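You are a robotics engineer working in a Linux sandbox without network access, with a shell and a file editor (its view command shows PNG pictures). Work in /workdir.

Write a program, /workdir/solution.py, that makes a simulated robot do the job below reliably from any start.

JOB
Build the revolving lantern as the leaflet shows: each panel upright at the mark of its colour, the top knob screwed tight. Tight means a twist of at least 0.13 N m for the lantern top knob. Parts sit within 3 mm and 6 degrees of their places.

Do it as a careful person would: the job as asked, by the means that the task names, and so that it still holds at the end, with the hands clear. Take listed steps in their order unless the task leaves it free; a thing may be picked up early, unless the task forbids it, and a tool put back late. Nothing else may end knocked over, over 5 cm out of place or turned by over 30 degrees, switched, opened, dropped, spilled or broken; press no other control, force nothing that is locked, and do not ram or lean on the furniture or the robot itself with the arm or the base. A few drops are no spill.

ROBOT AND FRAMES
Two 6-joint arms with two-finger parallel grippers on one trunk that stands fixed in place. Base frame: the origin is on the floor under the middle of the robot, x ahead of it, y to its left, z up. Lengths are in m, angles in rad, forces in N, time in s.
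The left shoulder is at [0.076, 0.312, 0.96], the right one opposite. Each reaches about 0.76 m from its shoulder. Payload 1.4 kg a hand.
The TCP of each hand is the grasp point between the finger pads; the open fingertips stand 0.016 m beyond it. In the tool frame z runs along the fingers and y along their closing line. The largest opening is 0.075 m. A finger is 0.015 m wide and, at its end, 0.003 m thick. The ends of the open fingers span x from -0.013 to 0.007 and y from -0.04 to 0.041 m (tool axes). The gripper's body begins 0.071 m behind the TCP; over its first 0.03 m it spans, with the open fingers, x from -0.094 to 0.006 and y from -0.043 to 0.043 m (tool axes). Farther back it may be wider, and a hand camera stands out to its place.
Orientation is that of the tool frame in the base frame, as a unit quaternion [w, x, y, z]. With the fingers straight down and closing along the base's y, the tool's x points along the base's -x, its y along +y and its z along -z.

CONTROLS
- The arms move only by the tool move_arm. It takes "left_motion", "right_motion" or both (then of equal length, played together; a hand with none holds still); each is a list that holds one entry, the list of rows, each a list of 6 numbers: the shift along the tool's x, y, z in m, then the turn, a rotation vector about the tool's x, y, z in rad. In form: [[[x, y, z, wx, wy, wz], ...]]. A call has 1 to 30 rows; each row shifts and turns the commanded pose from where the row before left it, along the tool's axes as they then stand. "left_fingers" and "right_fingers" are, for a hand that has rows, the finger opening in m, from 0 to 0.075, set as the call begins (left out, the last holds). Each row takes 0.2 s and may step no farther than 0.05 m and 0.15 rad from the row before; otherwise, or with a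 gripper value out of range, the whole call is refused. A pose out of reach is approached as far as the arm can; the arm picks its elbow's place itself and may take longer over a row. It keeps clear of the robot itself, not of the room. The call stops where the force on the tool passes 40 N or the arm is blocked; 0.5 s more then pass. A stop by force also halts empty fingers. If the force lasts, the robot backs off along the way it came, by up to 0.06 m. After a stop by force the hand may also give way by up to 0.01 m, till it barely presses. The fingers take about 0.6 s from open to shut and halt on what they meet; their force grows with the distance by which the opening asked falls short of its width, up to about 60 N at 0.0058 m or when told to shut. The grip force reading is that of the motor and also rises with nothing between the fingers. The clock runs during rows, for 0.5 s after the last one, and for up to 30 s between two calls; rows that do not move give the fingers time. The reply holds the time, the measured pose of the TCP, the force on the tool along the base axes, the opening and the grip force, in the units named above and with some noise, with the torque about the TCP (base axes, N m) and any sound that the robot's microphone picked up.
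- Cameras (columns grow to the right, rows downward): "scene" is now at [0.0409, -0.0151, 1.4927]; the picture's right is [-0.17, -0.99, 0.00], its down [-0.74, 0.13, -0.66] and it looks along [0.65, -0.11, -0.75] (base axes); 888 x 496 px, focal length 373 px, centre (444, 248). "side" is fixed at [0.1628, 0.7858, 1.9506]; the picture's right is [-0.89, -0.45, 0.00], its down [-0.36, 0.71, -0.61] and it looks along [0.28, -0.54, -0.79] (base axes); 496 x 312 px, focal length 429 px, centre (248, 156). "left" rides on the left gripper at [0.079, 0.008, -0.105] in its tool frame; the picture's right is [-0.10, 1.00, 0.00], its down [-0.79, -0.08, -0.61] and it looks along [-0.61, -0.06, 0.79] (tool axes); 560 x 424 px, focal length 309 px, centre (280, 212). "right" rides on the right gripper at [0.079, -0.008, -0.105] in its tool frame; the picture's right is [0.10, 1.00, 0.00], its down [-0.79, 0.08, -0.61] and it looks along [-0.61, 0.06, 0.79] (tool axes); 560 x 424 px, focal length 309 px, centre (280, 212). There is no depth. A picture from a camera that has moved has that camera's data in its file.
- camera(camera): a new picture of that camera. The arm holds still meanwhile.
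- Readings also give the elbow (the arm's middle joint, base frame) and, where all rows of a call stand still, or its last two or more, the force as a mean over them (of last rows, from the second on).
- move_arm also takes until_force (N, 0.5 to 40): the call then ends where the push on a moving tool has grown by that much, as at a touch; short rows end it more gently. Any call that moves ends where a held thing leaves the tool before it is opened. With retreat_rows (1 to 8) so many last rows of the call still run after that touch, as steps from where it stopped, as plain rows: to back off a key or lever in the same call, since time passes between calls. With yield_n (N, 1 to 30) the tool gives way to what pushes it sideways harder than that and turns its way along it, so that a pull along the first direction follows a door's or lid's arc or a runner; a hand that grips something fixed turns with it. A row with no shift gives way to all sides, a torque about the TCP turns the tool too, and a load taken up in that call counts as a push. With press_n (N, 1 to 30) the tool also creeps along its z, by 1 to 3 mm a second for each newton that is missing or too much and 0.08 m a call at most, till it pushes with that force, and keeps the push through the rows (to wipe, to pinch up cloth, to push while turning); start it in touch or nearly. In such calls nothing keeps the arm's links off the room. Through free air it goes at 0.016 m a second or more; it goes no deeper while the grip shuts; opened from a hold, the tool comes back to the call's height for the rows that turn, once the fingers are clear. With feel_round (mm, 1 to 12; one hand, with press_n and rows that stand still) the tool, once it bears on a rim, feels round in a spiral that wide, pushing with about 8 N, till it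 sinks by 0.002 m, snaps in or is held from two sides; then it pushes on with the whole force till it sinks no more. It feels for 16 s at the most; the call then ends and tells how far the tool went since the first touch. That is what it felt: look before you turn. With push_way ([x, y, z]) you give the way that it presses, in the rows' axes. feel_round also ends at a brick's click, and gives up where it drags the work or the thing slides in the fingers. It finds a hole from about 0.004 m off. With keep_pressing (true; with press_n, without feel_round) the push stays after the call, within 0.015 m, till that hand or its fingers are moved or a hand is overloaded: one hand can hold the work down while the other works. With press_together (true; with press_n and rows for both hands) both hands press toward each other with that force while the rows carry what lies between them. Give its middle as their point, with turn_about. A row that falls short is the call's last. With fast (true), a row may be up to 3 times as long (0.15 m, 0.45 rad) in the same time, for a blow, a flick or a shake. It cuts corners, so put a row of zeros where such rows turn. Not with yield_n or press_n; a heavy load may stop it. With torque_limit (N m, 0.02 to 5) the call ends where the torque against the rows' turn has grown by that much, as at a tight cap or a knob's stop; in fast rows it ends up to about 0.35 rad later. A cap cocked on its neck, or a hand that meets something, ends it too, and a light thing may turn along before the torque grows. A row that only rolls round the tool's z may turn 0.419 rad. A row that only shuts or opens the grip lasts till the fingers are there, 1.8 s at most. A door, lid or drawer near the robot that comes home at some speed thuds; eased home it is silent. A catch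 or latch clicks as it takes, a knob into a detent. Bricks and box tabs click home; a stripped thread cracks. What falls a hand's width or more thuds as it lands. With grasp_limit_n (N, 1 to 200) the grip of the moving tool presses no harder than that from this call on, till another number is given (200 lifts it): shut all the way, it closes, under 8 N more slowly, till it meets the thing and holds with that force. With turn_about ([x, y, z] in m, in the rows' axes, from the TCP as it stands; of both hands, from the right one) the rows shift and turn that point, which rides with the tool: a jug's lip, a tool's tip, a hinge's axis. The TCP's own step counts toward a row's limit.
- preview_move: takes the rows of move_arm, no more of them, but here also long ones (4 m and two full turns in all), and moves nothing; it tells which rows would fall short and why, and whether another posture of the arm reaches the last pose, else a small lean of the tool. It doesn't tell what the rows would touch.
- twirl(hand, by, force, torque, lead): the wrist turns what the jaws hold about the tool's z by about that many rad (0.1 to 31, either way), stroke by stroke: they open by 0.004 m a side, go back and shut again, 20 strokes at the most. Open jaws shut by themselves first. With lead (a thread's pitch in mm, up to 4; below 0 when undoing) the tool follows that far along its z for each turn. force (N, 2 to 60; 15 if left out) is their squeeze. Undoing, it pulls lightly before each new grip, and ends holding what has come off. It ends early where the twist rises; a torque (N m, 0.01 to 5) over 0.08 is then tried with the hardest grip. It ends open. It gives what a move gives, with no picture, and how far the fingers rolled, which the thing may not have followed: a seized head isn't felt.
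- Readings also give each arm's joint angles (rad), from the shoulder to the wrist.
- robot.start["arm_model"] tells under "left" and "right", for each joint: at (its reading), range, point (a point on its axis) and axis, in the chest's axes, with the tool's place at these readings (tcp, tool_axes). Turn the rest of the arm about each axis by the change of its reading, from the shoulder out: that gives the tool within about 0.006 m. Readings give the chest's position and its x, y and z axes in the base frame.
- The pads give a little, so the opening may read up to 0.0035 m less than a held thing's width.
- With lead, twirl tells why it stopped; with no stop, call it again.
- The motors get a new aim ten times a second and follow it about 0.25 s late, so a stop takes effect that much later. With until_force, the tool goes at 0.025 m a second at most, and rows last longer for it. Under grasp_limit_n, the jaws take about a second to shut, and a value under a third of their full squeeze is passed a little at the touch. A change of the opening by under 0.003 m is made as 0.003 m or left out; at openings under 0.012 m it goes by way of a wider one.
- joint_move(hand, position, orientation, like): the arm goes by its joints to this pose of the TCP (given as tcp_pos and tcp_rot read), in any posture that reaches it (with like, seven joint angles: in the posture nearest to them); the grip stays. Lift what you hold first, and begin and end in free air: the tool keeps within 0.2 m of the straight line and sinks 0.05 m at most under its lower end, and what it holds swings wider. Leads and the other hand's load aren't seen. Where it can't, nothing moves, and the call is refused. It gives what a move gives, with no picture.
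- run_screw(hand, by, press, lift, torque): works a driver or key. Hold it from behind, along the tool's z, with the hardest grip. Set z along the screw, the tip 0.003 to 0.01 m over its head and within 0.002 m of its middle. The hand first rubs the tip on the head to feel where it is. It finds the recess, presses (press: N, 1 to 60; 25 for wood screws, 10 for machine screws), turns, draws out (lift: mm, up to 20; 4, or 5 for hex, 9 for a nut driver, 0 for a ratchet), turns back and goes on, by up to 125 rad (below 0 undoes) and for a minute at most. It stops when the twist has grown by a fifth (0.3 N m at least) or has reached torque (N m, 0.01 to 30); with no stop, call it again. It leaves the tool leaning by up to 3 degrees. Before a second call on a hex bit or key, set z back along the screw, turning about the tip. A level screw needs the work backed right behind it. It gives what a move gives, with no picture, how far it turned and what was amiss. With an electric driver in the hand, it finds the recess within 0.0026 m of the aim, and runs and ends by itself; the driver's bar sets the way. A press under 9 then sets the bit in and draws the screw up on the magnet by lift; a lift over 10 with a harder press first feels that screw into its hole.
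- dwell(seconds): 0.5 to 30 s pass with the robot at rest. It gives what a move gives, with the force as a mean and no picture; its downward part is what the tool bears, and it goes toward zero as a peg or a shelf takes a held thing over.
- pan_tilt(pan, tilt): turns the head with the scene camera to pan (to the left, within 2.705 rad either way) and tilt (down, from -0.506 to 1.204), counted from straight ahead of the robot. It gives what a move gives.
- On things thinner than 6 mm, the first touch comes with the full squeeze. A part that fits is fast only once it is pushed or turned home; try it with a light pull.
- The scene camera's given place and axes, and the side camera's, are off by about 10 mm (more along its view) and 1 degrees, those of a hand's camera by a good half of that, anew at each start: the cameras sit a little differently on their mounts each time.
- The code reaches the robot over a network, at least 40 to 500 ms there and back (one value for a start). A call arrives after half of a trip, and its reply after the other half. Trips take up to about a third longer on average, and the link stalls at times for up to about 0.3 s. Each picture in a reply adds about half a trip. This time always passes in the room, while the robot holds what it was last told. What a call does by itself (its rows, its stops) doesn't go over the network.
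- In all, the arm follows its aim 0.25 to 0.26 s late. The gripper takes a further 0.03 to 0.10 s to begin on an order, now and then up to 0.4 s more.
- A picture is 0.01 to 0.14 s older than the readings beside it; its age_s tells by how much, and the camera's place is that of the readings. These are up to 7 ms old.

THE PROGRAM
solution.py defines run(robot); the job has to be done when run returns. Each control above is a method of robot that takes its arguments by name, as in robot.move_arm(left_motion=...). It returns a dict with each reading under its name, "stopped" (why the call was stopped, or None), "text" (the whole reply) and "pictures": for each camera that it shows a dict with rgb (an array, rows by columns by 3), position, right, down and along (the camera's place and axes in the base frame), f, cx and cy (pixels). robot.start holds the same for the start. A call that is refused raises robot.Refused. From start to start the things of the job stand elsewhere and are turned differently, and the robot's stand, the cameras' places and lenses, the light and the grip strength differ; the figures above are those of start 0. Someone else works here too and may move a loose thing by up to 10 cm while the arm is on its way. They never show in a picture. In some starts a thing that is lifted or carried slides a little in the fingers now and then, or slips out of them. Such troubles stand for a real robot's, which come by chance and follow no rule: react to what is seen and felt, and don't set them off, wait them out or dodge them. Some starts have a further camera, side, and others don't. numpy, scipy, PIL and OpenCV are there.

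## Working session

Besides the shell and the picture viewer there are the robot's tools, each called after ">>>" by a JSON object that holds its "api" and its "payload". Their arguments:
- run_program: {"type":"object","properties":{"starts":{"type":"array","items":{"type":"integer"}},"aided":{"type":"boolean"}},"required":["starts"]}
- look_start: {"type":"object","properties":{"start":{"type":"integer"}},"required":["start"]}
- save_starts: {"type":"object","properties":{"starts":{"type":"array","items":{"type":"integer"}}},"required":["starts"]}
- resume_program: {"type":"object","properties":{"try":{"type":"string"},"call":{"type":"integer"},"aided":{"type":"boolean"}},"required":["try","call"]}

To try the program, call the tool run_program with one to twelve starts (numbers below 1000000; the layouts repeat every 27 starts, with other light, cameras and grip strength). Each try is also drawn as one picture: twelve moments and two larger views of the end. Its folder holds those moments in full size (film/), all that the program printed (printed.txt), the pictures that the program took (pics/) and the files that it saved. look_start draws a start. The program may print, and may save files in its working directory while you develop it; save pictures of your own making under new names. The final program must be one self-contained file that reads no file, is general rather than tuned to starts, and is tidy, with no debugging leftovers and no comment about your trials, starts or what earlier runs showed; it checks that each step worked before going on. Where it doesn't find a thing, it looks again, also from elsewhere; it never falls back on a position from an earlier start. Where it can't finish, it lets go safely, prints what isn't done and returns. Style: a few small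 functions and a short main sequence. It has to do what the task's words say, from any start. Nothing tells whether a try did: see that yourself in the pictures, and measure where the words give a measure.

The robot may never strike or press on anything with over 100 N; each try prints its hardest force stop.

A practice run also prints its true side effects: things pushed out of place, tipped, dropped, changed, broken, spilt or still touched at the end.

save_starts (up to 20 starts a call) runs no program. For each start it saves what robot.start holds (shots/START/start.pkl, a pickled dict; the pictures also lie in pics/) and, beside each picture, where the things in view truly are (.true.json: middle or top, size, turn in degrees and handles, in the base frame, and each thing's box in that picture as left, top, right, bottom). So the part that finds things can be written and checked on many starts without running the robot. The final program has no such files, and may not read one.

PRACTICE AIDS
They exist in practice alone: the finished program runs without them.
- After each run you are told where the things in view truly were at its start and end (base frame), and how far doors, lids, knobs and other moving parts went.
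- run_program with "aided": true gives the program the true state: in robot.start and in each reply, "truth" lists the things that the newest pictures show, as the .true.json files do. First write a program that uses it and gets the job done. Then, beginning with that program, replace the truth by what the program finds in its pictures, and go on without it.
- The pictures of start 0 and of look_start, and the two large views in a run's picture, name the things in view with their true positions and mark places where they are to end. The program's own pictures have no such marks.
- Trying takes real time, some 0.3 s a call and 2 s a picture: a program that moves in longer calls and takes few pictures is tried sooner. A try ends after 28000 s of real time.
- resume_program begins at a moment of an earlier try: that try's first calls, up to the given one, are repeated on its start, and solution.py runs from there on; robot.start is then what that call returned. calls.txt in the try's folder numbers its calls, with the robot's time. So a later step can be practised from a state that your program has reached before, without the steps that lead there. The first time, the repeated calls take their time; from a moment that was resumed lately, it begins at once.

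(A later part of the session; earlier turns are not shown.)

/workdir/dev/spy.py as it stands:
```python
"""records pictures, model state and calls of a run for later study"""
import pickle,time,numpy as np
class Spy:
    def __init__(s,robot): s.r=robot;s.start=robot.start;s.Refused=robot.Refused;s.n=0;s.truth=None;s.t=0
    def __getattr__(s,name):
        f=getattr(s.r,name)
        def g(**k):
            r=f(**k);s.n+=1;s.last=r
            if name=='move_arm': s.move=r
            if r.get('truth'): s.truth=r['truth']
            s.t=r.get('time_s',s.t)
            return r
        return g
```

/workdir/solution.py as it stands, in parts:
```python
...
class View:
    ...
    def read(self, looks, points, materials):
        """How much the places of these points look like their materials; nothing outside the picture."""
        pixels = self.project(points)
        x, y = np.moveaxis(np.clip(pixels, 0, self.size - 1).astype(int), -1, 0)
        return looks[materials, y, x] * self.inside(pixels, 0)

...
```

```bash
cd /workdir && cat src/p8_job.py src/p9_main.py
```

```text
# ---------------------------------------------------------------- making things ready for a step

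# A step of the leaflet: the part, its seats on the base (all alike), how far it is lifted from where it rests,
# how high over its seat it is clear of the lantern, and at which heights it meets a rim on its way down.
Step = namedtuple("Step", "name seats lift clear rims")
SPIN, QUARTERS = rz(degrees(0, 360, 15)), rz(degrees(0, 360, 90))
KNOB_LOOSE, KNOB_HOME = 0.174, 0.168
BEST_SPOT, BEST_HEADING = np.array([0.36, -0.02]), -5 * DEG


def clear_of_all(cell, thing, margin):
    """A test of whether the thing, at some pose, is clear of all else."""
    carried = [body for arm in cell.arms for body in arm.hand.family()]
    others = cKDTree(skin([body for body in cell.apart_from(thing) if body not in carried]))
    points = thinned(apply(inverse(thing.pose), skin(thing.family())), 0.008)
    return lambda T: np.isinf(others.query(apply(T, points), distance_upper_bound=margin)[0]).all()


def free_poses(cell, thing, poses, margin):
    """Those of the poses at which the thing is on the table and clear of all else."""
    inset = np.clip(np.ptp(thing.shape.corners[:, :2], axis=0).max() / 2, 0.035, 0.075)
    poses = (T for T in poses if apply(T, thing.shape.middle)[0] > cell.table_edge + inset)
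    return filter(clear_of_all(cell, thing, margin), poses)


def way_between(A, B, lift):
    """Poses on the straight way from A to B, so much higher."""
    d = gap(A, B)
    return shifted(A @ nudge(np.linspace(0, 1, int(norm(d[:3]) / 0.01 + norm(d[3:]) / 0.15) + 2)[:, None] * d), lift * UP)


def carry_lantern(cell, plan):
    """Take the lantern by its rod, move it straight to the goal and see where it has got to."""
    arm, at = plan.arm, plan.goal @ plan.grasp
    try:
        pick(cell, plan)
        arm.line(shifted(at, plan.lift * UP), 0.01)
        arm.settle(shifted(at, plan.lift * UP), 4 * MM, tries=2)
    finally:
        if arm.held:
            arm.rise(at[2, 3] - 0.002 - arm.pose[2, 3])
            let_go(arm, 0.02)
        plan.part.pose = resting(plan.part.shape, upright(plan.part.pose)[:3, :3], plan.part.middle)
    find_again(cell, plan.part)


def crowding(cell, T):
    """By how much the lantern at this pose is too near the knob for a hand to get at that."""
    return np.maximum(0.16 - norm(T[..., :2, 3] - cell.things["knob"].middle[:2]), 0)


def awkwardness(cell, T):
    """How ill a pose of the lantern suits the arms, the turn that it takes to get there included."""
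    base = cell.things["base"]
    reach = np.min([norm(T[..., :2, 3] - arm.root[:2]) for arm in cell.arms], axis=0)
    askew = np.abs(wrap(heading(T[..., :3, 0]) - BEST_HEADING, np.pi / 2))
    turned = np.abs(gap(base.pose, T)[..., 5])
    cramped = 3 * np.maximum(reach - 0.385, 0) + (5 * crowding(cell, T) if posts_of(base) else 0)
    return 0.5 * norm(T[..., :2, 3] - BEST_SPOT) + 0.25 * askew + 0.03 * turned + cramped


def hardship(cell, T):
    """How near their limits the arms would have to fit the posts and panels to come, were the lantern at this pose."""
    total = 0
    for n, step in enumerate(step for step in leaflet() if not sits(cell, step)):
        part = cell.things[step.name]
        if kind(part) in ("post", "panel"):
            ways = options(cell, part, GRIPS[kind(part)], T @ step.seats, step.lift, step.clear + 0.02)
            total += (0.3 if n else 1) * (0.2 * np.clip(ways[0][0] - 1.05, 0, 1) if ways else 0.5)
    return total


def allows(cell, step, T):
    """Whether the lantern at this pose would let the step be done; small parts can always be brought nearer."""
    base = cell.things["base"]
    if kind(cell.things[step.name]) not in ("post", "panel") or sits(cell, step):
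        return True
    before, base.pose = base.pose, T
    plan, base.pose = plan_step(cell, step), before
    return bool(plan)


def better_places(cell, step):
    """Free poses for the lantern that are much better than its present one for this step and the next, best first."""
    base = cell.things["base"]
    now, gain = heading(base.pose[:3, 0]), 0.1 if posts_of(base) else 0.05
    bar = awkwardness(cell, base.pose) + hardship(cell, base.pose) - gain if allows(cell, step, base.pose) else np.inf
    turns = np.array([0, -8, 8, -90, 90, 180]) * DEG - wrap(now - BEST_HEADING, np.pi / 2)
    spots = np.mgrid[max(cell.table_edge + 0.076, 0.3):0.5:0.014, -0.21:0.22:0.015, TABLE:1].reshape(3, -1).T
    poses = frame(rz(now + turns)[:, None], spots).reshape(-1, 4, 4)
    cost = awkwardness(cell, poses)
    free = list(itertools.islice(free_poses(cell, base, poses[np.argsort(cost)[:(cost < bar).sum()]], 0.012), 240))
    ranked = sorted(((awkwardness(cell, T) + hardship(cell, T), T) for T in free[:30] + free[30::3]), key=first)
    return (T for cost, T in ranked[:50] if cost < bar and allows(cell, step, T))


def place_lantern(cell, step):
    """Move the lantern to a better place, if there is one and the roof does not cover its rod. True if it is moved."""
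    base = cell.things["base"]
    if cell.things["roof"].parent is base:
        return False
    clear = clear_of_all(cell, base, 0.006)
    for pose in better_places(cell, step):
        for lift in (0.01, 0.045):
            way = way_between(base.pose, pose, lift)[1:]
            plan = all(map(clear, way)) and plan_move(cell, base, pose[None], lift, lift)
            if plan:
                print("shift", show(gap(base.pose, pose)), lift)  # dev
                carry_lantern(cell, plan)
                return True
    return False


def pinch_upright(cell, post):
    """Pinch the top of a leaning post toward where it should be, which lets it fall upright again."""
    R = max(QUARTERS, key=lambda R: R[:, 1] @ post.local[:3, 2])
    across = R[:, 0] * (R[:, 0] @ post.local[:3, 2]) * 0.144
    tip = Body("tip", post.shape, frame(R, post.local[:3, 3] + across), post.parent)
    post.parent.children.remove(tip)
    plan = plan_move(cell, tip, tip.pose[None], 0, 0)
    if not plan:
        raise Trouble("a leaning post is out of reach")
    reach_for(cell, plan)
    plan.arm.set_fingers(0.016, plan.grip.force)
    let_go(plan.arm, 0.02)


def straighten_posts(cell):
    """Set the leaning posts upright. Whether one still leans, the next look at the lantern tells."""
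    for post in leaning(cell.things["base"]):
        try:
            pinch_upright(cell, post)
        finally:
            post.local = frame(p=post.local[:3, 3])


def rests(cell, part, arm, least):
    """Spots with so much room round them, near the arm or at least much nearer, and out of the lantern's way."""
    base, spots = cell.things["base"], np.mgrid[0.3:0.66:0.03, -0.5:0.51:0.04].reshape(2, -1).T
    spots = spots[(norm(spots - base.middle[:2]) > 0.18) & (norm(spots - BEST_SPOT) > (0 if posts_of(base) else 0.18))]
    reach = norm(spots - arm.root[:2])
    far = 0.46 if part.name == "knob" else max(norm((part.middle - arm.root)[:2]) - 0.13, 0.46)
    room = cKDTree(skin(cell.apart_from(part))[:, :2]).query(spots)[0]
    order = np.argsort(0.1 * norm(spots - BEST_SPOT) - np.minimum(room, 0.12) + np.maximum(reach - 0.46, 0))
    poses = [resting(part.shape, np.eye(3), spots[i]) for i in order if 0.26 < reach[i] < far and room[i] > least]
    return [T[:2, 3] for T in itertools.islice(free_poses(cell, part, poses, 0.025), 14)]


def lying(part, arm, spots, most):
    """Poses of the part lying on the spots, with its top toward the arm or up to so many degrees off that."""
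    return [resting(part.shape, rz(heading(spot - arm.root[:2]) + a) @ ry(-np.pi / 2), spot)
            for spot in spots for a in degrees(-most, most + 1, 15)]


def roomy(cell, part, arm, spots):
    """Those of the spots where the part, once it lay there, could be taken at the slant that standing it up needs."""
    grip = GRIPS[kind(part)]._replace(slants=(40,))
    return [spot for spot, T in zip(spots, lying(part, arm, spots, 0))
            if plan_move(cell, Body(part.name, part.shape, T), T[None], 0.02, 0.02, grip)]


def better_poses(cell, part, room):
    """Sets of poses for a part on spots with so much room, the most wanted first, each with a grip to try."""
    grips, base = [None, *SPARE_GRIPS.get(part.name, [])], cell.things["base"].middle[:2]
    centre = base if norm(base - BEST_SPOT) < 0.12 else BEST_SPOT
    arms = sorted(cell.arms, key=lambda arm: norm(arm.root[:2] - centre))
    areas = [(arm, rests(cell, part, arm, room)) for arm in arms]
    standing = {"post": [], "knob": grips[:1]}.get(kind(part), grips)
    for grip, tilt, (arm, spots) in itertools.product(standing, (0, -20 * DEG), areas):
        turns = SPIN[::2] @ ry(tilt)
        yield [resting(part.shape, rz(heading(spot - arm.root[:2])) @ R, spot) for spot in spots for R in turns], grip
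    if kind(part) in ("knob", "post"):
        best = [(arm, roomy(cell, part, arm, spots)) for arm, spots in areas]
        for some in grips[:2], [] if room else grips[2:]:
            for choice, most, grip in itertools.product((best, areas), (15, 45, 165), some):
                yield from ((lying(part, arm, spots, most), grip) for arm, spots in choice)


def regrasp(cell, part):
    """Put a part down where it is easier to take: standing if it can be stood up, else with its top toward an arm."""
    for poses, grip in itertools.chain(better_poses(cell, part, 0.06), better_poses(cell, part, 0)):
        goals = [T for T in free_poses(cell, part, poses, 0.012) if norm(gap(part.pose, T) * [10, 10, 10, 1, 1, 0]) > 0.5]
        plan = plan_move(cell, part, np.array(goals), 0.02, 0.025, grip)
        if plan:
            print("regrasp", part.name, plan.arm.name, round(slant(part.pose @ plan.grasp) / DEG), round(slant(plan.goal @ plan.grasp) / DEG), "lean", round(lean(plan.goal) / DEG), plan.goal[:2, 3].round(2), bool(grip))  # dev
            if not plan.arm.held:
                pick(cell, plan)
            set_down(cell, plan)
            find_again(cell, part)
            return True
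    return False


def put_back(cell, part):
    """Put a held panel back in its slot, and any other part on a free spot. True if there is a way to."""
    if kind(part) != "panel":
        return regrasp(cell, part)
    block, home = cell.homes[part]
    plan = plan_move(cell, part, block.pose @ home @ frame(QUARTERS[::2]), 0, 0.03)
    if plan:
        set_down(cell, plan)
        if not shows_in(cell, part, block, home, (1, 1, 4, 2, 2, 2)):
            raise Lost(part, "is not back in its block")
    return bool(plan)


def put_away(cell, part):
    if not (put_back(cell, part) or regrasp(cell, part)):
        raise Trouble(f"there is no place to put the {part.name}")


def check_hands(cell, step):
    """Put away what the step does not need, and give up a hold on its part that keeps failing."""
    for arm in cell.arms:
        if arm.held and arm.held.name != step.name:
            put_away(cell, arm.held)
        elif arm.held:
            arm.setbacks += 1
            if arm.setbacks > (0 if step.name == "knob" else 4):
                put_back(cell, arm.held)


def stand_knob(cell):
    """Stand the knob up, away from the lantern, while that is low; in the end it has to be taken from above."""
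    knob = cell.things["knob"]
    crowded = not knob.parent and crowding(cell, cell.things["base"].pose) > 0
    return (lean(knob.pose) > 30 * DEG or crowded) and regrasp(cell, knob)


def shows_in(cell, part, holder, local, spread):
    """Whether a close look shows the part about at this place in a holder; if so, it is noted to be there."""
    part.attach(holder)
    for view in itertools.islice(close_views(cell, part, 0.6), 2):
        part.local = local
        cell.refit(view, holder)
        match = fit([view], [Play([part], part.pose, spread)], cell.world(), NEAR)
        print(" shows in", part.name, holder.name, round(match.share(part), 2), round(match.count(part)), show(gap(local, part.local)))  # dev
        debug(cell, view, f"shows in {part.name}")  # dev
        if match.share(part) > 0.55 and match.count(part) > 12:
            return True
    return False


def recover(cell, step):
    """Find a lost part: in the lantern, in the block that it came from, or somewhere on the table."""
    part, base = cell.things[step.name], cell.things["base"]
    last, (holder, home) = part.pose, cell.homes[part]
    seat = min(step.seats, key=lambda T: norm(gap(base.pose @ T, last)[3:]))
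    if norm((base.pose @ seat - last)[:2, 3]) < 0.03 and shows_in(cell, part, base, seat, (1, 1, 8, 2, 2, 2)):
        return
    if holder and shows_in(cell, part, holder, home, (1, 1, 4, 2, 2, 2)):
        return
    part.attach(None)
    part.pose = resting(part.shape, last[:3, :3], apply(last, part.shape.middle))
    find_again(cell, part)


def repeat(times, action, *details):
    """Do an action again and again, till it tells that there was nothing to do."""
    for _ in range(times):
        if not action(*details):
            return


def make_ready(cell, step):
    """Look the table over, and put things where this step and the next ones need them."""
    for other in leaflet():
        if cell.things[other.name] in cell.lost:
            recover(cell, other)
            cell.lost.discard(cell.things[other.name])
    look_over(cell)
    check_hands(cell, step)
    straighten_posts(cell)
    if not any(arm.held for arm in cell.arms):
        repeat(4, stand_knob, cell)
        repeat(2, place_lantern, cell, step)


# ---------------------------------------------------------------- the job

def leaflet():
    """The steps in their order."""
    yield Step("light", frame(SPIN, (0, -0.026, 0.018)), 0.02, 0.005, [0.004])
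    yield Step("drum", frame(SPIN, (0, 0, 0.062)), 0.02, 0.118, [0.064])
    for k, R in enumerate(QUARTERS):
        yield Step(f"post {k + 1}", frame(QUARTERS, R @ (0.056, 0.056, 0.010)), 0.02, 0.012, [0.011])
    for colour in ("green", "yellow", "blue", "red"):
        seats = frame(QUARTERS[MARKS[colour]]) @ frame(QUARTERS[1::2], (0.056, 0, 0.0235))
        yield Step(colour, seats, 0.026, 0.135, [0.1345, 0.1195])
    yield Step("roof", frame(QUARTERS, (0, 0, 0.144)), 0.02, 0.036, [0.035, 0.014])
    yield Step("knob", frame(SPIN, (0, 0, KNOB_LOOSE)), 0.02, 0.008, [0.0055])


def sits(cell, step):
    """Whether the step's part is known to sit on its seat."""
    part = cell.things[step.name]
    miss = gap(min(step.seats, key=lambda T: norm(gap(T, part.local)[3:])), part.local)
    return part.parent is cell.things["base"] and max(norm(miss[:2]), miss[2]) < 3 * MM and norm(miss[3:5]) < 4 * DEG


def plan_step(cell, step):
    part, base = cell.things[step.name], cell.things["base"]
    lift = step.clear + 0.01 if part.parent is base else step.lift
    return plan_move(cell, part, base.pose @ step.seats, lift, step.clear + 0.02)


def try_step(cell, step):
    """One try at a step of the leaflet. True if the part then sits on its seat."""
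    make_ready(cell, step)
    if sits(cell, step):
        return True
    part, plan = cell.things[step.name], plan_step(cell, step)
    if not plan:
        if kind(part) == "panel" or not regrasp(cell, part):
            raise Trouble(f"the {part.name} is out of reach")
        return False
    if not plan.arm.held:
        pick(cell, plan)
    fitting = Fitting(cell, plan)
    fitting.lead_in(step.rims)
    fitting.release()
    cell.tried_grasps.clear()
    return True
# ---------------------------------------------------------------- screwing the knob tight

# Twists as they are read (N m), the wrist's own friction included: one that is well over the 0.13 that is asked,
# one that will do where the fingers slip or the lantern turns along, and one that shows that the knob has begun to bear.
TIGHT, ENOUGH, BEARING = 0.38, 0.27, 0.19


def arc_round(cell, arm):
    """The longest run of upright poses of the tool round the knob that is in reach, clockwise."""
    poses = frame(rz(degrees(0, 360, 7.5)) @ ry(np.pi), apply(cell.things["base"].pose, 0.189 * UP))
    poses = poses[arm.leeway(poses) > 0.07]
    if len(poses) < 3:
        raise Trouble("the knob is out of reach from above")
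    poses = poses[np.argsort(joints(arm.root, poses)[:, 5])]
    return max(np.split(poses, np.flatnonzero(norm(gap(poses[:-1], poses[1:])) > 9 * DEG) + 1), key=len)[:31]


def knob_gap(cell, arm):
    """See from the hand where the lantern stands, and tell how far the knob still has to go down."""
    base, knob, view = cell.things["base"], cell.things["knob"], cell.view(arm)
    if not cell.refit(view, base, (6, 6, 1.5, 0.5, 0.5, 15)):
        raise Trouble("the lantern is not where it was")
    fit([view], [Play([knob], knob.pose, (0.2, 0.2, 4, 0.2, 0.2, 0.01))], cell.world(), (8, 4, 2, 2))
    print("  knob", round(cell.share, 2), round(knob.local[2, 3] * 1e3, 1), base.pose[:2, 3], round(heading(base.pose[:3, 0]) / DEG, 1))  # dev
    debug(cell, view, "knob gap")  # dev
    truth(cell, "base", "knob")  # dev
    knob.local = frame(p=np.clip(knob.local[2, 3], KNOB_HOME, KNOB_LOOSE) * UP)
    return knob.local[2, 3] - KNOB_HOME


def grip_knob(cell, arm, force):
    """Turn the open hand back, and shut it on the knob. Tell the arc ahead."""
    arc = arc_round(cell, arm)
    arm.follow(arc[norm(gap(arm.pose, arc)).argmin()::-1], 0.035)
    knob_gap(cell, arm)
    arc = arc_round(cell, arm)
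    arm.settle(arc[0], 1.5 * MM, tries=2)
    arm.set_fingers(0, force)
    if not 0.019 < arm.width < 0.029:
        raise Lost(cell.things["knob"], "is not on the rod")
    return arc


def stroke(cell, arm):
    """Turn the knob as far as the wrist goes, pressing lightly. True if the twist grew before that."""
    arc = grip_knob(cell, arm, 30)
    try:
        arm.follow(shifted(arc[1:], -0.008 * UP), 0.035, torque_limit=0.15)
    except Stopped:
        return True
    finally:
        print("  stroke", len(arc), arm.twist, show(gap(cell.things["base"].pose, arm.pose))[:3])  # dev
        arm.set_fingers(0.047)
    return False


def last_twist(cell, arm):
    """Press the lantern down by its knob and twist on in small steps. Tell the mean of the highest readings."""
    arc, twists = grip_knob(cell, arm, 200), []
    for angle in np.arange(0.03, min(0.61, 7.5 * DEG * (len(arc) - 1)), 0.03):
        arm.line(shifted(arc[0] @ frame(rz(angle)), -0.014 * UP), 0.004, rest=2)
        twists = sorted([*twists, arm.twist])[-4:]
        print("  twist", round(angle, 3), arm.twist, round(gap(arm.reading, arm.aim)[5], 3))  # dev
        if sum(twists) / 4 > TIGHT:
            break
    arm.line(arc[0] @ frame(rz(angle)), 0.007, fingers=0.047, rest=2)
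    return sum(twists) / 4


def twist_home(cell, arm):
    """Twist the knob on for as long as it bears. True once it is seen to be home and felt to be tight."""
    last = 0
    for _ in range(5):
        before, last = last, last_twist(cell, arm)
        if knob_gap(cell, arm) < 1.8 * MM and (last > TIGHT or min(before, last) > ENOUGH):
            return True
        if last < BEARING:
            break
    return False


def tighten(cell, step):
    """Screw the knob down, stroke by stroke, till it is seen to be home and felt to be tight."""
    if not try_step(cell, step):
        return False
    arm, knob = cell.nearest_arm(cell.things["base"]), cell.things["knob"]
    reach_for(cell, Plan(arm, knob, GRIPS["knob"], inverse(knob.pose) @ arc_round(cell, arm)[0], None, 0, 0))
    try:
        for _ in range(450 // len(arc_round(cell, arm))):
            stiff = stroke(cell, arm)
            if knob_gap(cell, arm) < (1.8 if stiff else 0.3) * MM and twist_home(cell, arm):
                return True
        raise Trouble("the knob does not get tight")
    finally:
        arm.set_fingers(0.047)
        arm.line(arm.pose @ BACK)


# ---------------------------------------------------------------- the main sequence

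def persist(cell, action, *details, tries=10):
    """Repeat an action till it tells that it is done, as long as there are tries left."""
    for _ in range(tries):
        try:
            if action(cell, *details) is not False:
                return True
        except (Trouble, cell.robot.Refused) as trouble:
            print(f"Trying again: {trouble}.")
            if isinstance(trouble, Lost):
                cell.lost.add(trouble.part)
    return False


def stand_clear(cell):
    """Put away what a hand still holds, and park the arms."""
    for arm in cell.arms:
        if arm.held:
            put_away(cell, arm.held)
    cell.make_room()


def run(robot):
    cell, steps = Cell(robot), list(leaflet())
    tasks = {"finding the kit": (survey,), **{f"fitting {step.name}": (try_step, step) for step in steps},
             "tightening the knob": (tighten, steps[-1])}
    persist(cell, raise_arms)
    undone = list(itertools.dropwhile(lambda name: persist(cell, *tasks[name]), tasks))
    if not persist(cell, stand_clear, tries=4):
        undone.append("getting the hands clear")
    print(f"Not done: {', '.join(undone)}." if undone else "The lantern is built and its knob is tight.")
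```

```bash
cd /workdir && cp solution.py old/solution_041.py && rm -rf old/src_m && cp -r src old/src_m && grep -n "dev\b\|debug(\|show(\|truth" solution.py | head; python3 -c "import ast,sys;ast.parse(open('solution.py').read())"
```

```text
1237:    """Look at the base from several sides with each hand, to learn how the readings differ from the truth."""
```

>>> {"api": "run_program", "payload": {"starts": [200,208,111,118]}}

```text
start 200: the program ran to its end; ended at 1977 s after 1019 calls; force stops 0; side effects: none; picture: runs/041_start200/film.png
truly, at the start (base frame, m): lantern base middle [0.549, 0.019, 0.83], turned 135.0 degrees; battery tea light middle [0.371, 0.294, 0.755], turned -93.0 degrees; paper fish drum middle [0.509, -0.171, 0.774], turned -122.0 degrees; grooved post middle [0.452, 0.329, 0.824], turned -80.0 degrees; grooved post middle [0.46, 0.282, 0.824], turned -80.0 degrees; grooved post middle [0.469, 0.234, 0.824], turned -80.0 degrees; grooved post middle [0.478, 0.187, 0.824], turned -80.0 degrees; carp panel middle [0.552, -0.437, 0.805], turned -122.0 degrees; moon panel middle [0.425, -0.357, 0.805], turned -122.0 degrees; lotus panel middle [0.507, -0.409, 0.805], turned -122.0 degrees; boat panel middle [0.468, -0.384, 0.805], turned -122.0 degrees; lantern roof middle [0.707, 0.273, 0.752], turned -115.0 degrees; lantern top knob middle [0.716, -0.115, 0.753], turned -63.0 degrees; slotted block middle [0.487, -0.396, 0.753], turned -122.0 degrees; post block middle [0.465, 0.258, 0.752], turned -80.0 degrees
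truly, at the end (base frame, m): lantern base middle [0.383, -0.057, 0.83], turned 171.0 degrees; battery tea light middle [0.387, -0.031, 0.773], turned -144.0 degrees; paper fish drum middle [0.383, -0.057, 0.836], turned -161.0 degrees; grooved post middle [0.337, 0.007, 0.824], turned -99.0 degrees; grooved post middle [0.447, -0.011, 0.824], turned -100.0 degrees; grooved post middle [0.429, -0.122, 0.824], turned -100.0 degrees; grooved post middle [0.318, -0.103, 0.824], turned 170.0 degrees; carp panel middle [0.392, -0.001, 0.823], turned 171.0 degrees; moon panel middle [0.328, -0.048, 0.823], turned -99.0 degrees; lotus panel middle [0.374, -0.112, 0.823], turned 171.0 degrees; boat panel middle [0.439, -0.066, 0.823], turned -99.0 degrees; lantern roof middle [0.383, -0.057, 0.896], turned 170.0 degrees; lantern top knob middle [0.383, -0.057, 0.924], turned -25.0 degrees; slotted block middle [0.487, -0.396, 0.753], turned -122.0 degrees
Trying again: the post 4 does not go in.
Trying again: a post leans.
Trying again: the knob does not sit right.
The lantern is built and its knob is tight.

start 208: the program ran to its end; ended at 1835 s after 826 calls; force stops 0; side effects: none; picture: runs/041_start208/film.png
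truly, at the start (base frame, m): lantern base middle [0.522, 0.173, 0.83], turned -11.0 degrees; battery tea light middle [0.557, 0.047, 0.755], turned 62.0 degrees; paper fish drum middle [0.319, 0.236, 0.774], turned 76.0 degrees; grooved post middle [0.322, 0.485, 0.824], turned -62.0 degrees; grooved post middle [0.345, 0.443, 0.824], turned -62.0 degrees; grooved post middle [0.368, 0.401, 0.824], turned -62.0 degrees; grooved post middle [0.391, 0.359, 0.824], turned -62.0 degrees; carp panel middle [0.489, -0.209, 0.805], turned -90.0 degrees; moon panel middle [0.339, -0.21, 0.805], turned -90.0 degrees; lotus panel middle [0.435, -0.21, 0.805], turned -90.0 degrees; boat panel middle [0.389, -0.21, 0.805], turned -90.0 degrees; lantern roof middle [0.56, 0.395, 0.752], turned 173.0 degrees; lantern top knob middle [0.405, -0.073, 0.753], turned -5.0 degrees; post block middle [0.356, 0.422, 0.752], turned -62.0 degrees; slotted block middle [0.412, -0.21, 0.753], turned -90.0 degrees
truly, at the end (base frame, m): lantern base middle [0.33, -0.036, 0.83], turned -6.0 degrees; battery tea light middle [0.327, -0.062, 0.773], turned -165.0 degrees; paper fish drum middle [0.331, -0.035, 0.836], turned 26.0 degrees; grooved post middle [0.38, -0.097, 0.824], turned -96.0 degrees; grooved post middle [0.269, -0.086, 0.824], turned 175.0 degrees; grooved post middle [0.28, 0.026, 0.824], turned -95.0 degrees; grooved post middle [0.391, 0.015, 0.824], turned -96.0 degrees; carp panel middle [0.325, -0.091, 0.823], turned 174.0 degrees; moon panel middle [0.386, -0.041, 0.823], turned -96.0 degrees; lotus panel middle [0.336, 0.02, 0.823], turned 174.0 degrees; boat panel middle [0.275, -0.029, 0.823], turned -96.0 degrees; lantern roof middle [0.33, -0.035, 0.896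], turned 84.0 degrees; lantern top knob middle [0.33, -0.036, 0.924], turned 16.0 degrees; post block middle [0.356, 0.422, 0.752], turned -62.0 degrees
Trying again: a post leans.
Trying again: a post leans.
Trying again: the right arm stopped: out of reach.
The lantern is built and its knob is tight.

start 111: the program ran to its end; ended at 1876 s after 871 calls; force stops 0; side effects: none; picture: runs/041_start111/film.png
truly, at the start (base frame, m): lantern base middle [0.559, 0.107, 0.83], turned 151.0 degrees; battery tea light middle [0.47, 0.451, 0.755], turned 83.0 degrees; paper fish drum middle [0.653, -0.161, 0.774], turned -27.0 degrees; grooved post middle [0.372, 0.404, 0.824], turned -89.0 degrees; grooved post middle [0.373, 0.356, 0.824], turned -89.0 degrees; grooved post middle [0.373, 0.308, 0.824], turned -89.0 degrees; grooved post middle [0.374, 0.26, 0.824], turned -89.0 degrees; carp panel middle [0.523, -0.261, 0.805], turned -72.0 degrees; moon panel middle [0.38, -0.306, 0.805], turned -72.0 degrees; lotus panel middle [0.472, -0.277, 0.805], turned -72.0 degrees; boat panel middle [0.428, -0.291, 0.805], turned -72.0 degrees; lantern roof middle [0.594, 0.34, 0.752], turned 90.0 degrees; lantern top knob middle [0.522, -0.072, 0.753], turned -172.0 degrees; post block middle [0.373, 0.332, 0.752], turned -89.0 degrees; slotted block middle [0.45, -0.284, 0.753], turned -72.0 degrees
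truly, at the end (base frame, m): lantern base middle [0.388, -0.087, 0.83], turned 176.0 degrees; battery tea light middle [0.391, -0.061, 0.773], turned -169.0 degrees; paper fish drum middle [0.389, -0.087, 0.836], turned 50.0 degrees; grooved post middle [0.336, -0.027, 0.824], turned -92.0 degrees; grooved post middle [0.448, -0.034, 0.824], turned -94.0 degrees; grooved post middle [0.441, -0.147, 0.824], turned -94.0 degrees; grooved post middle [0.329, -0.139, 0.824], turned 176.0 degrees; carp panel middle [0.392, -0.031, 0.823], turned -4.0 degrees; moon panel middle [0.333, -0.084, 0.823], turned 86.0 degrees; lotus panel middle [0.385, -0.143, 0.823], turned -3.0 degrees; boat panel middle [0.445, -0.091, 0.823], turned 87.0 degrees; lantern roof middle [0.389, -0.087, 0.896], turned -4.0 degrees; lantern top knob middle [0.388, -0.087, 0.924], turned -101.0 degrees; post block middle [0.373, 0.332, 0.752], turned -89.0 degrees; slotted block middle [0.45, -0.284, 0.753], turned -72.0 degrees
The lantern is built and its knob is tight.

start 118: the program ran to its end; ended at 490 s after 156 calls; force stops 0; side effects: none; picture: runs/041_start118/film.png
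truly, at the start (base frame, m): lantern base middle [0.538, -0.01, 0.83], turned -120.0 degrees; battery tea light middle [0.382, -0.006, 0.755], turned -36.0 degrees; paper fish drum middle [0.383, -0.201, 0.774], turned -83.0 degrees; grooved post middle [0.439, 0.35, 0.824], turned -111.0 degrees; grooved post middle [0.422, 0.305, 0.824], turned -111.0 degrees; grooved post middle [0.405, 0.26, 0.824], turned -111.0 degrees; grooved post middle [0.387, 0.215, 0.824], turned -111.0 degrees; carp panel middle [0.528, -0.382, 0.805], turned -108.0 degrees; moon panel middle [0.385, -0.335, 0.805], turned -108.0 degrees; lotus panel middle [0.477, -0.365, 0.805], turned -108.0 degrees; boat panel middle [0.433, -0.35, 0.805], turned -108.0 degrees; lantern roof middle [0.625, 0.237, 0.752], turned 155.0 degrees; lantern top knob middle [0.551, -0.21, 0.753], turned 139.0 degrees; slotted block middle [0.455, -0.358, 0.753], turned -108.0 degrees; post block middle [0.413, 0.283, 0.752], turned -111.0 degrees
truly, at the end (base frame, m): lantern base middle [0.538, -0.01, 0.83], turned -120.0 degrees; battery tea light middle [0.382, -0.006, 0.755], turned -36.0 degrees; paper fish drum middle [0.383, -0.201, 0.774], turned -83.0 degrees; grooved post middle [0.439, 0.35, 0.824], turned -111.0 degrees; grooved post middle [0.422, 0.305, 0.824], turned -111.0 degrees; grooved post middle [0.405, 0.26, 0.824], turned -111.0 degrees; grooved post middle [0.387, 0.215, 0.824], turned -111.0 degrees; carp panel middle [0.528, -0.382, 0.805], turned -108.0 degrees; moon panel middle [0.385, -0.335, 0.805], turned -108.0 degrees; lotus panel middle [0.477, -0.365, 0.805], turned -108.0 degrees; boat panel middle [0.433, -0.35, 0.805], turned -108.0 degrees; lantern roof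 middle [0.625, 0.237, 0.752], turned 155.0 degrees; lantern top knob middle [0.551, -0.21, 0.753], turned 139.0 degrees; slotted block middle [0.455, -0.358, 0.753], turned -108.0 degrees; post block middle [0.413, 0.283, 0.752], turned -111.0 degrees
Trying again: the left arm stopped: out of reach.
Trying again: the left arm stopped: out of reach.
Trying again: the left arm stopped: out of reach.
Trying again: the pictures of the base contradict each other.
Trying again: the left arm stopped: out of reach.
Trying again: the left arm stopped: out of reach.
Trying again: the pictures of the base contradict each other.
Trying again: the left arm stopped: out of reach.
Trying again: the left arm stopped: out of reach.
Trying again: the left arm stopped: out of reach.
Not done: finding the kit, fitting light, fitting drum, fitting post 1, fitting post 2, fitting post 3, fitting post 4, fitting green, fitting yellow, fitting blue, fitting red, fitting roof, fitting knob, tightening the knob.
```

```bash
cd /workdir && ls runs/041_start118 && ls runs/041_start118/pics | head -80 && cat runs/041_start118/calls.txt | cut -c1-260 | head -170
```

```text
calls.txt
film
film.png
pics
printed.txt
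solution.py
000_left.json
000_left.png
000_right.json
000_right.png
000_scene.json
000_scene.png
000_side.json
000_side.png
005_scene.json
005_scene.png
008_left.json
008_left.png
010_left.json
010_left.png
014_left.json
014_left.png
016_left.json
016_left.png
023_scene.json
023_scene.png
026_left.json
026_left.png
028_left.json
028_left.png
031_left.json
031_left.png
035_left.json
035_left.png
039_left.json
039_left.png
044_right.json
044_right.png
047_right.json
047_right.png
050_right.json
050_right.png
052_scene.json
052_scene.png
055_left.json
055_left.png
057_left.json
057_left.png
060_left.json
060_left.png
064_left.json
064_left.png
067_left.json
067_left.png
069_scene.json
069_scene.png
072_left.json
072_left.png
074_left.json
074_left.png
078_left.json
078_left.png
080_left.json
080_left.png
084_left.json
084_left.png
088_right.json
088_right.png
090_right.json
090_right.png
092_right.json
092_right.png
096_right.json
096_right.png
099_right.json
099_right.png
102_scene.json
102_scene.png
103_scene.json
103_scene.png
105_left.json
105_left.png
107_scene.json
107_scene.png
109_left.json
109_left.png
1 3.8 s move_arm
2 7.5 s move_arm
3 8.6 s pan_tilt
4 8.8 s camera
5 19.6 s move_arm
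6 19.7 s camera
7 24.2 s move_arm
8 24.4 s camera
9 31.6 s move_arm
10 32.5 s move_arm
11 32.6 s camera
12 35.3 s move_arm
13 35.5 s camera
14 44.3 s move_arm
15 46.5 s move_arm
16 50.4 s move_arm
17 51.4 s move_arm
18 51.6 s camera
19 61.3 s move_arm
20 61.5 s camera
21 64.2 s move_arm
22 64.3 s camera
23 72.8 s move_arm
24 72.9 s camera
25 80.2 s move_arm
26 81.0 s move_arm
27 81.1 s camera
28 88.2 s move_arm
29 90.1 s move_arm
30 90.2 s camera
31 97.4 s move_arm
32 98.6 s move_arm
33 102.3 s move_arm
34 102.5 s camera
35 108.4 s move_arm
36 108.5 s camera
37 115.2 s move_arm
38 115.4 s camera
39 119.2 s move_arm
40 119.3 s camera
41 129.2 s move_arm
42 129.3 s camera
43 135.9 s move_arm
44 136.1 s camera
45 139.2 s move_arm
46 139.3 s camera
47 149.1 s move_arm
48 154.4 s move_arm
49 154.5 s camera
50 158.5 s move_arm
51 158.6 s camera
52 163.2 s move_arm
53 163.3 s camera
54 173.6 s move_arm
55 173.8 s camera
56 178.3 s move_arm
57 178.5 s camera
58 185.7 s move_arm
59 189.5 s move_arm
60 189.7 s camera
61 193.0 s move_arm
62 193.2 s camera
63 200.4 s move_arm
64 202.2 s move_arm
65 202.3 s camera
66 207.7 s move_arm
67 213.2 s move_arm
68 213.3 s camera
69 218.8 s move_arm
70 218.9 s camera
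71 223.0 s move_arm
72 223.1 s camera
73 230.3 s move_arm
74 231.5 s move_arm
75 231.6 s camera
76 238.8 s move_arm
77 240.5 s move_arm
78 240.6 s camera
79 247.6 s move_arm
80 247.7 s camera
81 248.2 s camera
82 254.8 s move_arm
83 254.9 s camera
84 258.8 s move_arm
85 258.9 s camera
86 267.7 s move_arm
87 267.8 s camera
88 273.6 s move_arm
89 273.7 s camera
90 278.3 s move_arm
91 278.4 s camera
92 285.6 s move_arm
93 288.2 s move_arm
94 288.4 s camera
95 290.6 s move_arm
96 290.7 s camera
97 297.9 s move_arm
98 299.0 s move_arm
99 299.1 s camera
100 308.5 s move_arm
101 308.6 s camera
102 315.6 s move_arm
103 315.7 s camera
104 322.7 s move_arm
105 322.8 s camera
106 329.9 s move_arm
107 333.1 s move_arm
108 333.3 s camera
109 340.9 s move_arm
110 341.1 s camera
111 348.2 s move_arm
112 349.6 s move_arm
113 349.7 s camera
114 359.5 s move_arm
115 359.6 s camera
116 365.2 s move_arm
117 365.4 s camera
118 376.3 s move_arm
119 380.1 s move_arm
120 380.2 s camera
121 387.6 s move_arm
122 387.7 s camera
123 393.0 s move_arm
124 393.1 s camera
125 400.3 s move_arm
126 402.3 s move_arm
127 406.1 s move_arm
128 406.2 s camera
129 409.7 s move_arm
130 409.8 s camera
131 416.9 s move_arm
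132 419.5 s move_arm
133 419.6 s camera
134 423.0 s move_arm
135 423.1 s camera
136 430.5 s move_arm
137 434.4 s move_arm
138 434.5 s camera
139 438.4 s move_arm
140 438.5 s camera
141 439.0 s camera
142 447.6 s move_arm
143 447.7 s camera
144 453.3 s move_arm
145 453.4 s camera
146 463.3 s move_arm
147 463.4 s camera
148 468.1 s move_arm
149 468.2 s camera
150 471.9 s move_arm
151 472.1 s camera
152 479.0 s move_arm
153 479.1 s camera
154 483.2 s move_arm
155 483.3 s camera
156 489.6 s move_arm
```

View /workdir/runs/041_start118/film.png

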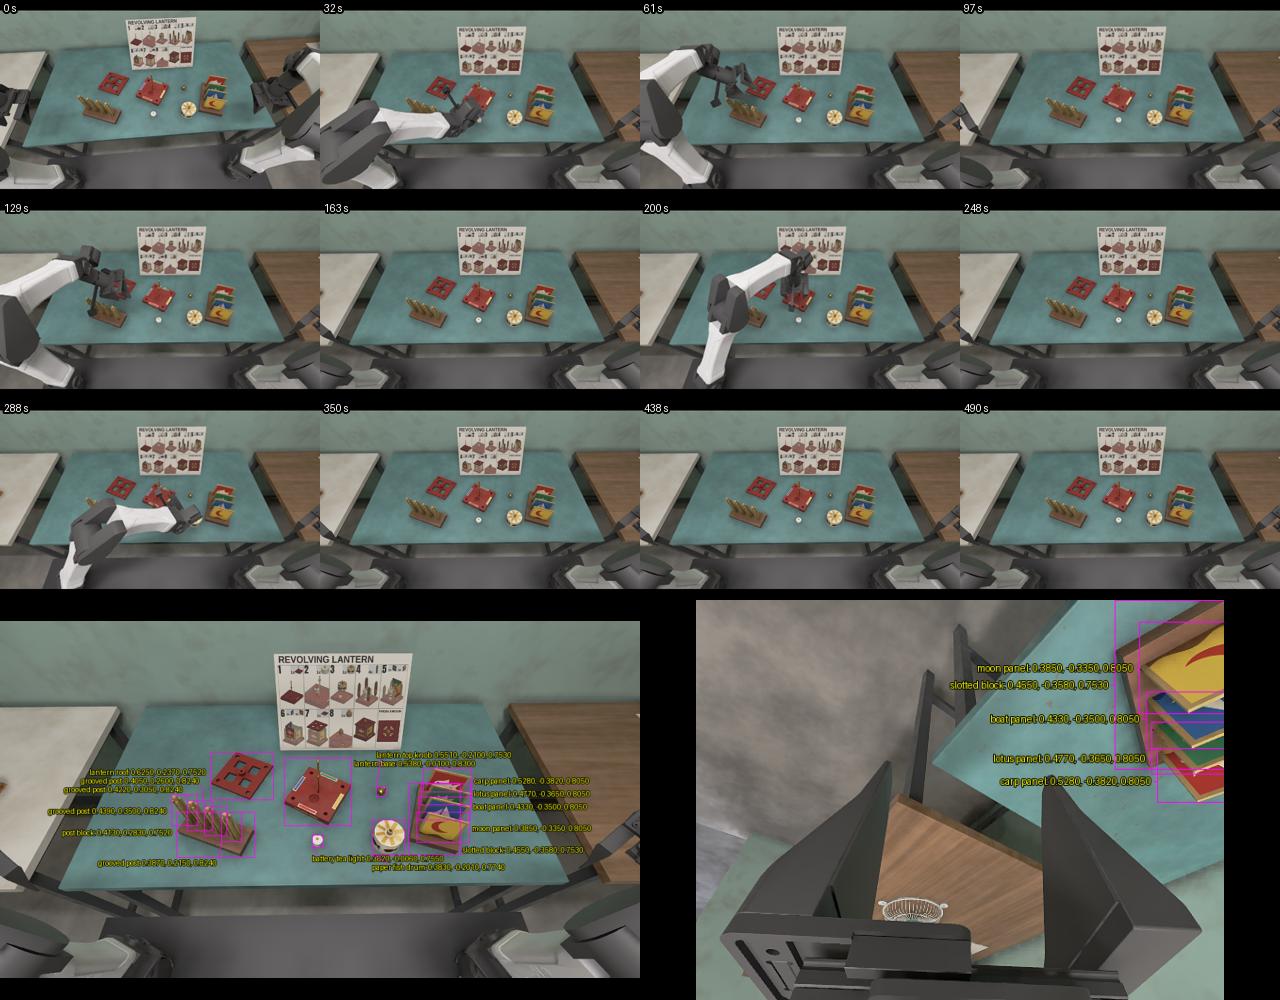

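```bash
cd /workdir && cat runs/041_start118/pics/008_left.json; echo; cat dev/pics.py; cat dev/tail.py; cat dev/_v.py; ls runs/041_start118/pics/*.png | xargs -n1 basename | tr '\n' ' '
```

```text
{"position": [0.2971, 0.2091, 1.0761], "right": [0.1981, 0.855, -0.4792], "down": [0.6707, 0.2383, 0.7024], "along": [0.7148, -0.4606, -0.5263], "f": 309.2, "cx": 280.0, "cy": 212.0, "age_s": 0.045}
"""python3 dev/pics.py RUNDIR cols width name name ... -> /tmp/a.jpg"""
import sys,cv2,numpy as np,glob
d,cols,w=sys.argv[1],int(sys.argv[2]),int(sys.argv[3])
ims=[]
for n in sys.argv[4:]:
    crop=None
    if ':' in n: n,c=n.split(':');crop=list(map(int,c.split(',')))
    f=glob.glob(f'{d}/pics/{n}_*.png')[0];im=cv2.imread(f)
    if crop: im=im[crop[1]:crop[3],crop[0]:crop[2]]
    h=int(w*424/560);im=cv2.resize(im,(w,h),interpolation=cv2.INTER_CUBIC)
    cv2.putText(im,f.split('/')[-1][:-4],(4,16),0,0.55,(0,255,255),2);ims.append(im)
while len(ims)%cols: ims.append(ims[0]*0)
cv2.imwrite('/tmp/a.jpg',np.vstack([np.hstack(ims[i:i+cols]) for i in range(0,len(ims),cols)]),[1,88])

import os,sys,time,pickle
sys.path.insert(0,'/workdir/dev')
from spy import Spy
np.set_printoptions(precision=4,suppress=True,linewidth=170)
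def show(d): return (d*np.repeat([1e3,1/DEG],3)).round(1)
NAMES={'lantern base':'base','battery tea light':'light','paper fish drum':'drum','grooved post':'post','carp panel':'red','moon panel':'yellow','lotus panel':'green','boat panel':'blue','lantern roof':'roof','lantern top knob':'knob','slotted block':'rack','post block':'stand'}
def debug(cell,views,label):
    r=cell.robot
    for view in (views if isinstance(views,list) else [views]):
        n=len(r.shots);r.shots.append(label)
        os.makedirs('v',exist_ok=True)
        pickle.dump(dict(label=f'{n} {label} call {r.n}',jpg=cv2.imencode('.png',view.image.astype(np.uint8))[1],f=view.f,pose=view.pose,tint=view.table_tint,truth=r.truth,bodies=[(b.name,b.pose,b.parent.name if b.parent else None) for b in cell.things.values()],arms=[(a.q,a.width,a.mount) for a in cell.arms],offsets=[a.offsets for a in cell.arms],roots=[a.root for a in cell.arms]),open(f'v/{n:03d}.pkl','wb'))
        open('views.txt','a').write(f'{n} {label} call {r.n}\n')
def truth(cell,*names):
    base=[t for t in cell.robot.truth or [] if t['name']=='lantern base']
    for t in cell.robot.truth or []:
        if NAMES.get(t['name']) in names and base:
            d=(np.array(t['centre'])-base[0]['centre'])@rz(base[0]['yaw']*DEG)*1e3
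            if norm(d[:2])<130: print('  TRUE',NAMES[t['name']],d[:2].round() if t is not base[0] else t['centre'],t['yaw']-base[0]['yaw']*(t is not base[0]),t.get('tilt'),(np.array(t.get('foot_top_z'))*1e3-740).round())
_run,_persist=run,persist
def persist(cell,action,*details,**k):
    ok=_persist(cell,action,*details,**k);r=cell.robot
    if details: truth(cell,'base',details[0].name,'post'*(details[0].name=='post 4'))
    print(f'== {action.__name__} {details[0].name if details else ""} {"ok" if ok else "FAILED"}: call {r.n}, view {len(r.shots)}, {r.t:.0f} s, cpu {time.process_time():.0f}')
    return ok
def run(robot):
    r=Spy(robot);r.shots=[]
    import builtins,io
    log=open('log.txt','w',buffering=1);real=builtins.print
    def both(*a,**k):
        real(*a,**k,file=log)
        if str(a[0] if a else '').startswith(('Trying','Not done','The lantern')): real(*a,**k)
    globals()['print']=both
    if os.path.exists('/workdir/dev/ONLY_KNOB'):
        cell=Cell(r);persist(cell,raise_arms);persist(cell,survey)
        def knob_up(cell):
            look_over(cell)
            for p in list(cell.lost): recover(cell,list(leaflet())[-1]);cell.lost.clear()
            if cell.things['knob'].parent: regrasp(cell,cell.things['knob'])
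            repeat(4,stand_knob,cell);return bool(lean(cell.things['knob'].pose)<0.5)
        persist(cell,knob_up);return
    _run(r)
from dry import *
import json,glob
def view(d,n,tint=None):
    f=glob.glob(f'/workdir/runs/{d}/pics/{n}_*.png')[0];j=json.load(open(f[:-4]+'.json'));j['rgb']=cv2.imread(f)[...,::-1]
    return View(j,camera_pose(j),tint)
if __name__=='__main__':
  d='040_start173'
  for n,px in ('083',(277,126)),('098',(262,135)),('101',(266,128)),('103',(225,35)),('111',(278,142)),('128',(270,140)),('133',(280,140)):
    v=view(d,n);R=v.pose[:3,:3];x=R@(0.10,-0.79,-0.61);z=R@(0,-0.61,0.79);tcp=v.eye-0.079*x+0.105*z
    print(n,'knob',v.on_level(np.array([px]),0.753)[0].round(3),'target',(tcp+0.06*z).round(3),'z',z.round(2),'x',x.round(2))
000_left.png 000_right.png 000_scene.png 000_side.png 005_scene.png 008_left.png 010_left.png 014_left.png 016_left.png 023_scene.png 026_left.png 028_left.png 031_left.png 035_left.png 039_left.png 044_right.png 047_right.png 050_right.png 052_scene.png 055_left.png 057_left.png 060_left.png 064_left.png 067_left.png 069_scene.png 072_left.png 074_left.png 078_left.png 080_left.png 084_left.png 088_right.png 090_right.png 092_right.png 096_right.png 099_right.png 102_scene.png 103_scene.png 105_left.png 107_scene.png 109_left.png 112_left.png 114_left.png 118_left.png 120_left.png 123_scene.png 125_left.png 128_left.png 130_left.png 134_left.png 136_left.png 139_scene.png 141_left.png 143_left.png 147_left.png 149_left.png 151_left.png 156_right.png 158_right.png 161_right.png 164_right.png 167_right.png 169_scene.png 170_scene.png 172_left.png 174_scene.png 176_left.png 178_left.png 180_left.png 183_left.png 185_left.png 
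```

```bash
cd /workdir && python3 dev/pics.py runs/041_start118 4 1600 008 010 014 016 026 028 031 035 039 044 047 050
```

```text
(no output)
```

View /tmp/a.jpg

```text
read_image /tmp/a.jpg failed: ret.returncode=1, ret.stderr=b'convert: the picture is 6400x3633 pixels; each side may be at most 4096\n'
```

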